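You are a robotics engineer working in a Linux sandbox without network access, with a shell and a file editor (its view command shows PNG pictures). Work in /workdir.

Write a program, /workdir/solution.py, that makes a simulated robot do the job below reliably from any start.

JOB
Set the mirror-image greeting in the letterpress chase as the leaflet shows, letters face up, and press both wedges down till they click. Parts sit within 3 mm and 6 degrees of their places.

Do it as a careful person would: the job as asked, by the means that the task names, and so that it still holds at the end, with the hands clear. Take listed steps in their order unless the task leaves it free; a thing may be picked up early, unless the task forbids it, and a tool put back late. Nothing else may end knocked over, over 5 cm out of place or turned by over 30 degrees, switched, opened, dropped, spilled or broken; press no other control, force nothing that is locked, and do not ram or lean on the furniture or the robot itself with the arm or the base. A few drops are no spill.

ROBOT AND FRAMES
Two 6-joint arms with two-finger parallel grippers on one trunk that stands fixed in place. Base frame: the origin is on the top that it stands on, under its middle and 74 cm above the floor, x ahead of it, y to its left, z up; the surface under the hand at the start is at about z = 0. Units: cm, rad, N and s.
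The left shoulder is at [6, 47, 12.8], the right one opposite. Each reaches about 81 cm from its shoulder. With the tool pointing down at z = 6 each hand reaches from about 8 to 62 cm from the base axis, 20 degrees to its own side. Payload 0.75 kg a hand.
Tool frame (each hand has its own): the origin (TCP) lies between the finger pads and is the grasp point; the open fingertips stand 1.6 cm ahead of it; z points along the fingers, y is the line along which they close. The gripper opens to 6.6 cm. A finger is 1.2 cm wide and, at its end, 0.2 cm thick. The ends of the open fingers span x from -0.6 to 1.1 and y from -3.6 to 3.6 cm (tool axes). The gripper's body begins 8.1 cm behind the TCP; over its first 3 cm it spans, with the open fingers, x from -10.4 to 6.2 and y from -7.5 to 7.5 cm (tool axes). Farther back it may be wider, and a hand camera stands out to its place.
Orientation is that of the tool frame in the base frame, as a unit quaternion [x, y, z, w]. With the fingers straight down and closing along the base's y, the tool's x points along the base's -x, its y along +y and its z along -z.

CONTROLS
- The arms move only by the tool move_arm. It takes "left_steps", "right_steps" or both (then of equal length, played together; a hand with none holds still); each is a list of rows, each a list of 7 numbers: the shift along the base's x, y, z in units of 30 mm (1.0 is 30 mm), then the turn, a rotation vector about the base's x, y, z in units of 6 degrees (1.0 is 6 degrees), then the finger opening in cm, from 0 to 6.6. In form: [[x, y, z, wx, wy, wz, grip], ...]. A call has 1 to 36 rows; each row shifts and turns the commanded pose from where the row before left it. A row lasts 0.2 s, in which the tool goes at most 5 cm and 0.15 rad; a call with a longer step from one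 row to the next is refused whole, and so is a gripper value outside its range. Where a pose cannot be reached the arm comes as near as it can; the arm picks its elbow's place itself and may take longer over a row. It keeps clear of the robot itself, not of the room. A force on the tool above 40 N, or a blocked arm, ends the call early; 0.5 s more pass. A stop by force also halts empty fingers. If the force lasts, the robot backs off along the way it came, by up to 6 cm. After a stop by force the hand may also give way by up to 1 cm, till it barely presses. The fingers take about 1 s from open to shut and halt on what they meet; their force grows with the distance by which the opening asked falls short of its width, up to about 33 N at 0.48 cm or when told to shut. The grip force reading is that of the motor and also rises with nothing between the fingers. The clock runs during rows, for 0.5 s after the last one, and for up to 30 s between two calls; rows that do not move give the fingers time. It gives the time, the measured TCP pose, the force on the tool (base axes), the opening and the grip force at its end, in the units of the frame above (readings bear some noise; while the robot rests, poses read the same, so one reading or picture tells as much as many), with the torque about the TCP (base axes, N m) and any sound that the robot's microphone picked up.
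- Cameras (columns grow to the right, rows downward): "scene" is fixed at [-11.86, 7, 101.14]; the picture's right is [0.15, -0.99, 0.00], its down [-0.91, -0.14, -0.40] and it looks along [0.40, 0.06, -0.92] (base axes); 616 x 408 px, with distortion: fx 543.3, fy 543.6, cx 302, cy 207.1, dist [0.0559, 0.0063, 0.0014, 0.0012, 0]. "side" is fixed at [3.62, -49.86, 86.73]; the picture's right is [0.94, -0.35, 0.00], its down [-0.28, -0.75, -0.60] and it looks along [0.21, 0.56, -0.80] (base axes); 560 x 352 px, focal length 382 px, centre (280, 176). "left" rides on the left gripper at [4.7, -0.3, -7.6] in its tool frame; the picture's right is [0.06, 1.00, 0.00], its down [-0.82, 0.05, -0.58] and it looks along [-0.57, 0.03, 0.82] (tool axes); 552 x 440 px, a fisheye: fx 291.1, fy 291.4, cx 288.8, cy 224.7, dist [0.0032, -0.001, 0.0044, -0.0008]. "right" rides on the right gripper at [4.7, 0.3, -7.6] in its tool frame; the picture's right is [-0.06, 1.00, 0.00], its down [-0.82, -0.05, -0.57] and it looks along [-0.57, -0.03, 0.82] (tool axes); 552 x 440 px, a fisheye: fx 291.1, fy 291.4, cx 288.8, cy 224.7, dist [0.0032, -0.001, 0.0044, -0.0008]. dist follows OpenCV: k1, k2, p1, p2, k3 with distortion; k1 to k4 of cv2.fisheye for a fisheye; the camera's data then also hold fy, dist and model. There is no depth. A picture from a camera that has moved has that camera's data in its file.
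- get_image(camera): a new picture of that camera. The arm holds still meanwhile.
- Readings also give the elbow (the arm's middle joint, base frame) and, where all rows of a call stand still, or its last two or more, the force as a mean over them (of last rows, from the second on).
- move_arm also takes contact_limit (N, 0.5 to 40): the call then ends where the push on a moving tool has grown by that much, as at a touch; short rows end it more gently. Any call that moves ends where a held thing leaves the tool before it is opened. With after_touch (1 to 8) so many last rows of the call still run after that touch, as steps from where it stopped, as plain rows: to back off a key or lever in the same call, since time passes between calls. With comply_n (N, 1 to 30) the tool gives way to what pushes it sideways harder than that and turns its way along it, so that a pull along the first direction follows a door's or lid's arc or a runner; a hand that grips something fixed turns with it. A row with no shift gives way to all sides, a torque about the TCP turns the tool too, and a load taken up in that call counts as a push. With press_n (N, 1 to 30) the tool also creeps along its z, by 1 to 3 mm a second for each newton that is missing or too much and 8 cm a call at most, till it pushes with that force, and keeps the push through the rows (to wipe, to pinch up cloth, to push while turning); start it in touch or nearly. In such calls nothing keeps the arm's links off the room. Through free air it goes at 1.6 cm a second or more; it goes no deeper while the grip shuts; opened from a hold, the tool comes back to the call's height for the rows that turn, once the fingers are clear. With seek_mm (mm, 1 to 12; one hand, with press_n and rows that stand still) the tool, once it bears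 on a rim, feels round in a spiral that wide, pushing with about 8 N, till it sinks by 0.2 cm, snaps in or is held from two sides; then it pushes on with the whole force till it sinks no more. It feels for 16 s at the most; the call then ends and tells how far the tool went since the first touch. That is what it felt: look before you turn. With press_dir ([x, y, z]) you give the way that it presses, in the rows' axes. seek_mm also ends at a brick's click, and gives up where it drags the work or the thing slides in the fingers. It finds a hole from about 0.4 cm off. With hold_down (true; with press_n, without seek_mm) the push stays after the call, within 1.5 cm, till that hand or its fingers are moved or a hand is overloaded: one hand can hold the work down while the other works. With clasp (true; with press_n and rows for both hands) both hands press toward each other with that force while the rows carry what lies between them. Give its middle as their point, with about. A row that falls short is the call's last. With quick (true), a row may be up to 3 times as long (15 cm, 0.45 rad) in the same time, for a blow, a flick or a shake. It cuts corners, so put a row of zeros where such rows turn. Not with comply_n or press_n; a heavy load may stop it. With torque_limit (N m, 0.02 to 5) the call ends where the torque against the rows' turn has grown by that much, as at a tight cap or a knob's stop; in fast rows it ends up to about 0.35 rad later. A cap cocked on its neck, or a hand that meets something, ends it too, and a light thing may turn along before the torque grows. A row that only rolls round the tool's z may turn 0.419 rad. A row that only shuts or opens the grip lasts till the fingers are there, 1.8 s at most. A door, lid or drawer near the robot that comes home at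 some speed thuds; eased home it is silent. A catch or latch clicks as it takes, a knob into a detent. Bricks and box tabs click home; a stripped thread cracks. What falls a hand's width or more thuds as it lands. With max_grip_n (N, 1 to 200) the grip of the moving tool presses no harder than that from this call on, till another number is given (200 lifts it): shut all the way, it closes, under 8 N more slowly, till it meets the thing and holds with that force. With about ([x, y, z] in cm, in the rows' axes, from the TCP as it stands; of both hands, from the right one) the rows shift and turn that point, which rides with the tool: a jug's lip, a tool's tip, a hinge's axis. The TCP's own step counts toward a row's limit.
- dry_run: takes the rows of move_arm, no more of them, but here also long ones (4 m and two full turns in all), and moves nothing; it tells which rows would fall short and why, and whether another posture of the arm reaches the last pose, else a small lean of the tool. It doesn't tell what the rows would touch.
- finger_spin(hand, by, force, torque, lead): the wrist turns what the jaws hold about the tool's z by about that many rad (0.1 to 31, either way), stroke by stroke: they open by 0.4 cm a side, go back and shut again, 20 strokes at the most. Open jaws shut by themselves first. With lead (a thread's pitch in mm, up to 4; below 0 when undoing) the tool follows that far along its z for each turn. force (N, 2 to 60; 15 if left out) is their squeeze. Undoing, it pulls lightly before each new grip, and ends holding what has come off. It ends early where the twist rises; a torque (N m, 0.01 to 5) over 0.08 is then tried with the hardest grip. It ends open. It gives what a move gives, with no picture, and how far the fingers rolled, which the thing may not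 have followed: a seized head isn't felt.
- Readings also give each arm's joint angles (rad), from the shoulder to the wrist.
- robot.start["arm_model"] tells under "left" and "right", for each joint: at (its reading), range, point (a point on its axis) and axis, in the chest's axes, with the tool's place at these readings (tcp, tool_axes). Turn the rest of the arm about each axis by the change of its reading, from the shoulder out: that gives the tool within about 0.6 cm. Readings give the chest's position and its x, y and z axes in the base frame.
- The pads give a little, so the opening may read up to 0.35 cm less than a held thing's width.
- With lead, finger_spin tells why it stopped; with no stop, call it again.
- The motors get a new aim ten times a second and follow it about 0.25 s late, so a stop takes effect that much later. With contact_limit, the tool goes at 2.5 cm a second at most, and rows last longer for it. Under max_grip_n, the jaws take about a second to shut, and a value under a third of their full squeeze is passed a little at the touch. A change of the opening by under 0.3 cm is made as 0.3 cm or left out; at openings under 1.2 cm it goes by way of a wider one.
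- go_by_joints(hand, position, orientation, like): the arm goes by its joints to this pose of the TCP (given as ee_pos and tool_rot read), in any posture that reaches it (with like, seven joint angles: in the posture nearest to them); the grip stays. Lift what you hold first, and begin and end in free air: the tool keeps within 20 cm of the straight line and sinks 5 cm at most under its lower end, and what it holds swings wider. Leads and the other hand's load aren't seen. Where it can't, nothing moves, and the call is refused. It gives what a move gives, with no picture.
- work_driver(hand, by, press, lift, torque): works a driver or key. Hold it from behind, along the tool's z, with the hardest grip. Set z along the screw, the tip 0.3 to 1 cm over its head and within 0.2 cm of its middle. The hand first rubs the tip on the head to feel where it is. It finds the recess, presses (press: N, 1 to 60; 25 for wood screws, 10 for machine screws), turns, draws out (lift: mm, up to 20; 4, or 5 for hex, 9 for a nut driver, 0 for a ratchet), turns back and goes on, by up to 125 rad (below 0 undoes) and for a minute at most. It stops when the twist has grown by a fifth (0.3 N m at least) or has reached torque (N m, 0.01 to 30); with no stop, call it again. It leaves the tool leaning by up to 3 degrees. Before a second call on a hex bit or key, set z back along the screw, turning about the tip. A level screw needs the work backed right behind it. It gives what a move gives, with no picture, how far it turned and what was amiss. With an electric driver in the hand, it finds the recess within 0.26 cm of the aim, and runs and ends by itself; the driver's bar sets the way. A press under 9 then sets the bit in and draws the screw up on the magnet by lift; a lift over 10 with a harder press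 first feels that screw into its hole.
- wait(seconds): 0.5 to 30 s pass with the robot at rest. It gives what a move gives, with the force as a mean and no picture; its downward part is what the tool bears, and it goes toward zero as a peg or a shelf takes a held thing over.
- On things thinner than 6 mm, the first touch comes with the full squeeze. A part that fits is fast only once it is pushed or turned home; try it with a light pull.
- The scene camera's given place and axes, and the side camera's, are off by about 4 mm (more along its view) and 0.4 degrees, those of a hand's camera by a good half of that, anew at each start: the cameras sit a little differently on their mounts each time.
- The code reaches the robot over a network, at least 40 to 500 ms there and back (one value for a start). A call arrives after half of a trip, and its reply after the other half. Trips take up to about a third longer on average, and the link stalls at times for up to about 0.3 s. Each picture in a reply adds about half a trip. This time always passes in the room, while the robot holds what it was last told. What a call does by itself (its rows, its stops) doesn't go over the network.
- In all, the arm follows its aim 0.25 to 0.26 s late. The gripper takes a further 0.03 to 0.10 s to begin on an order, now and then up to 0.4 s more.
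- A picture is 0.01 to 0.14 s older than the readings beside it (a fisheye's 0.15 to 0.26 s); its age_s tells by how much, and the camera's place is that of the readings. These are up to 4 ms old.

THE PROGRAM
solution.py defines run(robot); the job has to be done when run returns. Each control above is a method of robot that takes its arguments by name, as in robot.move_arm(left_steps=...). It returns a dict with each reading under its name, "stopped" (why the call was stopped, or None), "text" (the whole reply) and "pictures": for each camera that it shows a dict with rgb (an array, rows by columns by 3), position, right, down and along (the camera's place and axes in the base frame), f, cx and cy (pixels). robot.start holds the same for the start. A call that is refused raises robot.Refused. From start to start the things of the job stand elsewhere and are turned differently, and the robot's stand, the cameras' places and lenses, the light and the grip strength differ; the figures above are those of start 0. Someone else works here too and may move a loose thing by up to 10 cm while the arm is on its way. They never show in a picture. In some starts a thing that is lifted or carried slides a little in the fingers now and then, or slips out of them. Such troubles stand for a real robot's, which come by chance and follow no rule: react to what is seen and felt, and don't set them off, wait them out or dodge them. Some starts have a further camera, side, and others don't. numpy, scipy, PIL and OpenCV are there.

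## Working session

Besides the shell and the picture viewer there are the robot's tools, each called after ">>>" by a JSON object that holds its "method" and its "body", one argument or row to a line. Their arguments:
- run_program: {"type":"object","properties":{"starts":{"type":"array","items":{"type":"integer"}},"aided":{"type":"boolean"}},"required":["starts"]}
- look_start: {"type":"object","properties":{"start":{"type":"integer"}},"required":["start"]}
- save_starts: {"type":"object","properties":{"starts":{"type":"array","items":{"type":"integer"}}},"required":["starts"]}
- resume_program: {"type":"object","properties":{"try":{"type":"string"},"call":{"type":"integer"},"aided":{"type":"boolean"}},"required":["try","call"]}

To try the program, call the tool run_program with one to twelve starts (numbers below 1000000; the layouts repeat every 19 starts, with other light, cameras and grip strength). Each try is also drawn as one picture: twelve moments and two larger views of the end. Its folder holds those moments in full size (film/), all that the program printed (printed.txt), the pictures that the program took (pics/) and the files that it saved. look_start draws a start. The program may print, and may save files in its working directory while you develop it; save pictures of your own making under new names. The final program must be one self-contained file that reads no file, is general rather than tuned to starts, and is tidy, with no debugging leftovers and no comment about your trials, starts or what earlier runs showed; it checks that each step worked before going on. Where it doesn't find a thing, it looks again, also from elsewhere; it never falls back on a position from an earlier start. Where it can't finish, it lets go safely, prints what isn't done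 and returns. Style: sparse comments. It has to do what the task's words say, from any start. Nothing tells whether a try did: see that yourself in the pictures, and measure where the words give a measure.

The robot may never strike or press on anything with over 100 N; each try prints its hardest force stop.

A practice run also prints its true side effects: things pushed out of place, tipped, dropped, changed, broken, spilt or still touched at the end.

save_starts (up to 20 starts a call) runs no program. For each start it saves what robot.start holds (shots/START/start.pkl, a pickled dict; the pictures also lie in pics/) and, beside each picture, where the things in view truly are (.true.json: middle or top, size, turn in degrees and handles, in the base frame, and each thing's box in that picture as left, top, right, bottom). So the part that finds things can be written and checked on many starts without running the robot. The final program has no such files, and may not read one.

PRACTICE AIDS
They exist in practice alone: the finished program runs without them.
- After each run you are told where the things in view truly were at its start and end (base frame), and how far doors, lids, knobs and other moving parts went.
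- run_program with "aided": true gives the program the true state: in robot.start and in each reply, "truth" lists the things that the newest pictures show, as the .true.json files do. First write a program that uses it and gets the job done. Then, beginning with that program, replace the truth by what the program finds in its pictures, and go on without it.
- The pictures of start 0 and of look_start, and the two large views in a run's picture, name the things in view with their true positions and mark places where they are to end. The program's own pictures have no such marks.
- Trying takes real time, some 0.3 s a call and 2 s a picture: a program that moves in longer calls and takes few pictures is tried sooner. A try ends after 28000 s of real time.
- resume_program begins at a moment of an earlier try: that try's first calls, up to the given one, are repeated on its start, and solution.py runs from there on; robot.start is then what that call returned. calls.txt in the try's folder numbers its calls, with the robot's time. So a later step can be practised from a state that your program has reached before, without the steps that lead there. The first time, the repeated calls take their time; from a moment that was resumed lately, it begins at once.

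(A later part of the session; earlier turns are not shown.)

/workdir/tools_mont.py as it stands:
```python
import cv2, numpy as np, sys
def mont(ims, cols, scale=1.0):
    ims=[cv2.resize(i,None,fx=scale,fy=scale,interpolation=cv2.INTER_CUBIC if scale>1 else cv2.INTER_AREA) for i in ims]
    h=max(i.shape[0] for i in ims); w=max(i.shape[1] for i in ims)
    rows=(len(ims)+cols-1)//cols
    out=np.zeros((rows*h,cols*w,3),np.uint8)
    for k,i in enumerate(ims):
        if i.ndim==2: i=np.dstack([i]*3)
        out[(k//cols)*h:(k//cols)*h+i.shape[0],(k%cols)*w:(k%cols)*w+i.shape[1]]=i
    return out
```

View /workdir/start0/pics/000_scene.png

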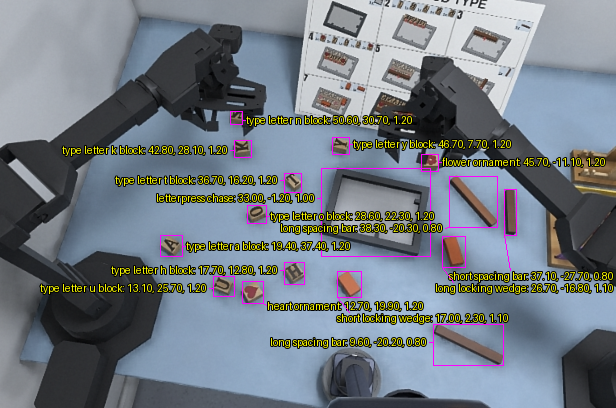

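```bash
cd /workdir; python - <<'E'
import pickle,numpy as np
L=pickle.load(open('runs/003_start0/log.pkl','rb'))
st=L[0][1]
print([k for k in st.keys()])
for h in('left','right'): print(st['arm_model'][h])
r=L[5][1] if 'left_ee_pos' in L[5][1] else L[4][1]
print({k:v for k,v in r.items() if k not in('truth','text','pictures')})
print(r['text'][:1500])
p=st['pictures']['left']; print({k:v for k,v in p.items() if k!='rgb'})
print(st['truth'][:3])
E
```

```text
['stopped', 'text', 'time_s', 'left_ee_pos', 'left_tool_rot', 'left_contact_force', 'left_ft_torque', 'left_grip_width', 'left_gripper_force', 'left_joint angles', 'left_elbow', 'right_ee_pos', 'right_tool_rot', 'right_contact_force', 'right_ft_torque', 'right_grip_width', 'right_gripper_force', 'right_joint angles', 'right_elbow', 'chest position', 'chest axes', 'truth', 'pictures', 'arm_model']
{'at': [0.56479, -0.0082, 0.0, 1.63118, -0.00087, 1.5338, 0.56235], 'range': [[-3.05433, 3.05433], [-1.81514, 1.22173], [0.0, 0.0], [0.03491, 3.10669], [-3.05433, 3.05433], [-1.8326, 2.19911], [-3.05433, 3.05433]], 'point': [[6.0, 47.0, -4.8], [6.0, 47.0, 0.0], [6.0, 47.0, 0.0], [10.82, 43.94, 30.05], [27.69, 33.25, 29.01], [36.13, 27.91, 28.49], [36.0, 28.0, 18.02]], 'axis': [[0.0, 0.0, -1.0], [0.5352, 0.8447, 0.0], [0.0, 0.0, 0.0], [0.5352, 0.8447, 0.0], [-0.8436, 0.5345, 0.0521], [0.5353, 0.8447, 0.0008], [0.0123, -0.0087, 0.9999]], 'slides': [False, False, False, False, False, False, False], 'tcp': [35.89, 28.08, 8.52], 'tool_axes': [[-0.9999, 0.0017, 0.0115], [0.0018, 1.0, 0.0087], [-0.0115, 0.0087, -0.9999]]}
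{'at': [0.96412, 0.59498, 0.0, 0.7491, 0.00087, 1.81636, 0.95871], 'range': [[-3.05433, 3.05433], [-1.81514, 1.22173], [0.0, 0.0], [0.03491, 3.10669], [-3.05433, 3.05433], [-1.8326, 2.19911], [-3.05433, 3.05433]], 'point': [[6.0, -47.0, -4.8], [6.0, -47.0, 0.0], [6.0, -47.0, 0.0], [18.4, -29.13, 21.51], [29.51, -13.12, 26.0], [35.06, -5.12, 28.25], [34.94, -5.27, 17.78]], 'axis': [[0.0, 0.0, 1.0], [-0.8216, 0.5701, 0.0], [0.0, 0.0, 0.0], [-0.8216, 0.5701, 0.0], [0.5555, 0.8006, 0.2247], [-0.8217, 0.5699, 0.0009], [-0.0115, -0.015, -0.9998]], 'slides': [False, False, False, False, False, False, False], 'tcp': [34.84, -5.41, 8.28], 'tool_axes': [[-0.9999, -0.0048, 0.0108], [-0.005, 0.9999, -0.0149], [-0.0107, -0.015, -0.9998]]}
{'stopped': None, 'time_s': 11.0, 'left_ee_pos': [39.4, 6.03, 13.17], 'left_tool_rot': [0.841, 0.542, 0.0, -0.007], 'left_contact_force': [-9.3, 12.2, -3.7], 'left_mean force': [-10.65, 13.27, -3.9], 'left_ft_torque': [-0.17, -0.2, 0.02], 'left_grip_width': 0.0, 'left_gripper_force': 22.9, 'left_joint angles': [0.888, 0.661, 0.0, 0.897, -0.003, 1.597, -1.11], 'left_elbow': [20.59, 28.99, 32.78], 'right_ee_pos': [22.24, -31.86, 30.5], 'right_tool_rot': [-0.174, 0.985, -0.001, -0.003], 'right_contact_force': [0.0, 0.6, 0.3], 'right_mean force': [-0.25, 0.41, -0.24], 'right_ft_torque': [0.03, -0.05, 0.0], 'right_grip_width': 6.59, 'right_gripper_force': 0.0, 'right_joint angles': [0.749, -0.414, 0.0, 1.721, 0.002, 1.843, 0.4], 'right_elbow': [1.21, -51.49, 42.71], 'chest position': [0.02, -0.0, 12.81], 'chest axes': [[1.0, 0.0, 0.0], [0.0, 1.0, 0.0], [0.0, 0.0, 1.0]], 'hardest press of base, trunk or arm so far': '61 N', 'stops so far': 1}
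time_s: 11.0
left_ee_pos: [39.4, 6.03, 13.17]
left_tool_rot: [0.841, 0.542, 0.0, -0.007]
left_contact_force: [-9.3, 12.2, -3.7]
left_mean force: [-10.65, 13.27, -3.9]
left_ft_torque: [-0.17, -0.2, 0.02]
left_grip_width: 0.0
left_gripper_force: 22.9
left_joint angles: [0.888, 0.661, 0.0, 0.897, -0.003, 1.597, -1.11]
left_elbow: [20.59, 28.99, 32.78]
right_ee_pos: [22.24, -31.86, 30.5]
right_tool_rot: [-0.174, 0.985, -0.001, -0.003]
right_contact_force: [0.0, 0.6, 0.3]
right_mean force: [-0.25, 0.41, -0.24]
right_ft_torque: [0.03, -0.05, 0.0]
right_grip_width: 6.59
right_gripper_force: 0.0
right_joint angles: [0.749, -0.414, 0.0, 1.721, 0.002, 1.843, 0.4]
right_elbow: [1.21, -51.49, 42.71]
chest position: [0.02, -0.0, 12.81]
chest axes: [[1.0, 0.0, 0.0], [0.0, 1.0, 0.0], [0.0, 0.0, 1.0]]
hardest press of base, trunk or arm so far: 61 N
stops so far: 1
{'position': array([31.3 , 27.7 , 28.97]), 'right': array([-0.0568,  0.9984,  0.0096]), 'down': array([0.8231, 0.0414, 0.5664]), 'along': array([ 0.5651,  0.04  , -0.8241]), 'f': 291.1, 'cx': 288.8, 'cy': 224.7, 'fy': 291.4, 'dist': array([ 0.0032, -0.001 ,  0.0044, -0.0008]), 'model': 'fisheye', 'age_s': 0.208}
[{'name': 'letterpress chase', 'centre': [33.0, -1.2, 1.0], 'size': [19.2, 14.6, 2.0], 'yaw': -95.0, 'tilt': 0, 'foot_top_z': [0.0, 2.0]}, {'name': 'type letter k block', 'centre': [42.8, 28.1, 1.2], 'size': [2.7, 3.0, 2.3], 'yaw': -162.0, 'tilt': 0, 'foot_top_z': [0.0, 2.3]}, {'name': 'type letter n block', 'centre': [50.6, 30.7, 1.2], 'size': [2.5, 3.0, 2.3], 'yaw': 90.0, 'tilt': 0, 'foot_top_z': [0.0, 2.3]}]
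```

```bash
cd /workdir; python - <<'E'
import pickle,numpy as np
np.set_printoptions(suppress=True,precision=2,linewidth=170)
for s in (0,9,12,17):
    L=pickle.load(open(f'runs/003_start{s}/log.pkl','rb'))
    prev=None
    for i,(tag,r) in enumerate(L[1:]):
        if tag[0]=='pic': continue
        k=r.get('hardest press of base, trunk or arm so far')
        if r['stopped'] or k!=prev: print(s,i,tag,r['stopped'],k,r[tag[1]+'_ee_pos'],r[tag[1]+'_contact_force'], [x for x in r['text'].split('\n') if not x.startswith(('left_','right_','chest','time'))])
        prev=k
E
tail -5 runs/003_start0/printed.txt; head -8 runs/003_start0/calls.txt | cut -c1-200
```

```text
0 1 ('go', 'left', array([22., 35., 30.]), -20, array([0., 0., 0.]), 6.6) stopped in row 5 (left hand): the arm was blocked (upper arm on something outside); the commanded pose is now the measured one 61 N [23.47, 34.27, 29.12] [-0.9, 1.4, -4.5] ["left joints allow a turn about the tool's z of: [3.316, -2.618]", 'the left upper arm leant on something, up to 61 N', 'hardest press of base, trunk or arm so far: 61 N', 'stops so far: 1', 'stopped in row 5 (left hand): the arm was blocked (upper arm on something outside); the commanded pose is now the measured one']
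0 25 ('go', 'left', array([19.39, 30.97,  8.69]), np.float64(31.258162333671542), array([-0.21, -0.18,  0.  ]), 6.6) stopped in row 13 (left hand): the arm was blocked (upper arm on something outside); the commanded pose is now the measured one 81 N [21.42, 28.36, 7.33] [-1.8, 3.9, -1.8] ["left joints allow a turn about the tool's z of: [4.538, -1.396]", 'the left upper arm leant on something, up to 83 N', 'hardest press of base, trunk or arm so far: 81 N', 'stops so far: 2', 'stopped in row 13 (left hand): the arm was blocked (upper arm on something outside); the commanded pose is now the measured one']
12 1 ('go', 'left', array([22., 35., 30.]), -20, array([0., 0., 0.]), 6.6) stopped in row 6 (left hand): the arm was blocked; the commanded pose is now the measured one None [23.03, 33.53, 29.67] [-4.1, 3.7, -5.2] ["left joints allow a turn about the tool's z of: [3.316, -2.618]", 'the left upper arm leant on something, up to 21 N', 'stops so far: 1', 'stopped in row 6 (left hand): the arm was blocked; the commanded pose is now the measured one']
right corr [ 0.13  0.09 -0.32 -1.16  0.96 -0.33] [ 0.01 -0.01 -0.04] [-0.05 -0.07 -0.01] [-0.04 -0.06  0.01]
right wait [ 0.16 -0.2  -0.01 -1.19  0.39 -0.14] [ 0.18 -0.18  0.   -1.19  0.39 -0.14]
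right dith [ 0.19  0.16 -0.66 -1.8   0.94  0.16] [ 0.07 -0.13 -0.62 -2.21  1.02 -0.  ]
right corr [ 0.3   0.11 -0.24 -1.68  0.52  0.04] [ 0.24 -0.   -0.38] [-0.08 -0.05 -0.25] [-0.13 -0.2  -0.19]
right wait [ 0.1   0.08 -0.04 -0.77  0.37 -0.51] [ 0.12  0.11 -0.02 -0.77  0.37 -0.51]
1 2.4 s move_arm
2 4.4 s move_arm
3 4.5 s get_image
4 8.3 s move_arm
5 11.0 s wait
6 11.2 s get_image
7 14.7 s move_arm
8 17.8 s move_arm
```

```bash
cd /workdir; python - <<'E'
import pickle,numpy as np
np.set_printoptions(suppress=True,precision=2,linewidth=170)
for s in (0,9,12,17):
    L=pickle.load(open(f'runs/003_start{s}/log.pkl','rb'))
    for h,sg in(('left',1),('right',-1)):
        R=[(r[h+'_joint angles'][1],r[h+'_joint angles'][0],r[h+'_elbow'],r[h+'_ee_pos'],bool(r['stopped'])) for tag,r in L[1:] if tag[0]!='pic' and tag[1]==h]
        R.sort(key=lambda x:x[0]); print(s,h,R[:3])
E
python - <<'E'
import cv2,sys
sys.path.insert(0,'/workdir')
from tools_mont import mont
import pickle
ims=[]
for s in (0,9,12,17):
    L=pickle.load(open(f'/workdir/runs/003_start{s}/log.pkl','rb'))
    ims.append([r for t,r in L if t==('pic','scene')][0]['pictures']['scene']['rgb'][...,::-1])
cv2.imwrite('/workdir/tmp/a.png',mont(ims,2))
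E
```

```text
0 left [(-0.433, 0.632, [0.19, 51.19, 42.52], [23.47, 34.27, 29.12], True), (-0.377, 0.883, [2.51, 51.31, 42.91], [21.42, 28.36, 7.33], True), (-0.377, 0.883, [2.51, 51.21, 42.9], [21.48, 28.28, 7.41], False)]
0 right [(-0.417, 0.7, [0.9, -51.3, 42.62], [22.7, -32.83, 30.38], False), (-0.414, 0.749, [1.21, -51.49, 42.71], [22.25, -31.84, 30.52], False), (-0.035, 1.133, [8.09, -42.59, 42.99], [21.65, -13.37, 9.03], False)]
9 left [(-0.469, 0.628, [-0.71, 51.81, 42.28], [22.75, 34.85, 30.19], False), (-0.443, 0.86, [1.11, 52.7, 42.51], [19.86, 30.8, 15.18], False), (-0.44, 0.719, [0.51, 51.8, 42.49], [22.05, 33.04, 30.03], False)]
9 right [(-0.44, 0.719, [0.5, -51.91, 42.51], [21.93, -32.98, 30.3], False), (-0.424, 0.747, [0.92, -51.7, 42.59], [22.09, -32.01, 30.44], False), (-0.113, 0.773, [7.81, -45.21, 43.32], [32.26, -21.27, 13.4], False)]
12 left [(-0.426, 0.67, [0.49, 51.3, 42.59], [23.03, 33.53, 29.67], True), (-0.377, 0.744, [2.01, 50.69, 42.9], [23.09, 31.25, 29.28], False), (-0.176, 0.777, [6.41, 46.6, 43.4], [29.83, 23.66, 11.48], False)]
12 right [(-0.435, 0.71, [0.5, -51.69, 42.51], [22.28, -32.95, 30.11], False), (-0.412, 0.752, [1.2, -51.49, 42.69], [22.32, -31.72, 30.79], False), (-0.204, 1.166, [5.9, -47.19, 43.4], [18.51, -17.26, 9.96], False)]
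17 left [(-0.471, 0.641, [-0.71, 51.97, 42.19], [22.41, 34.86, 30.31], False), (-0.422, 0.712, [0.8, 51.51, 42.61], [22.41, 32.8, 30.06], False), (-0.236, 0.703, [5.1, 47.81, 43.4], [27.03, 29.07, 16.1], False)]
17 right [(-0.428, 0.712, [0.7, -51.6, 42.6], [22.26, -32.86, 30.5], False), (-0.412, 0.756, [1.18, -51.5, 42.7], [22.13, -31.73, 30.73], False), (-0.134, 1.072, [6.89, -45.42, 43.31], [19.67, -22.1, 10.11], False)]
```

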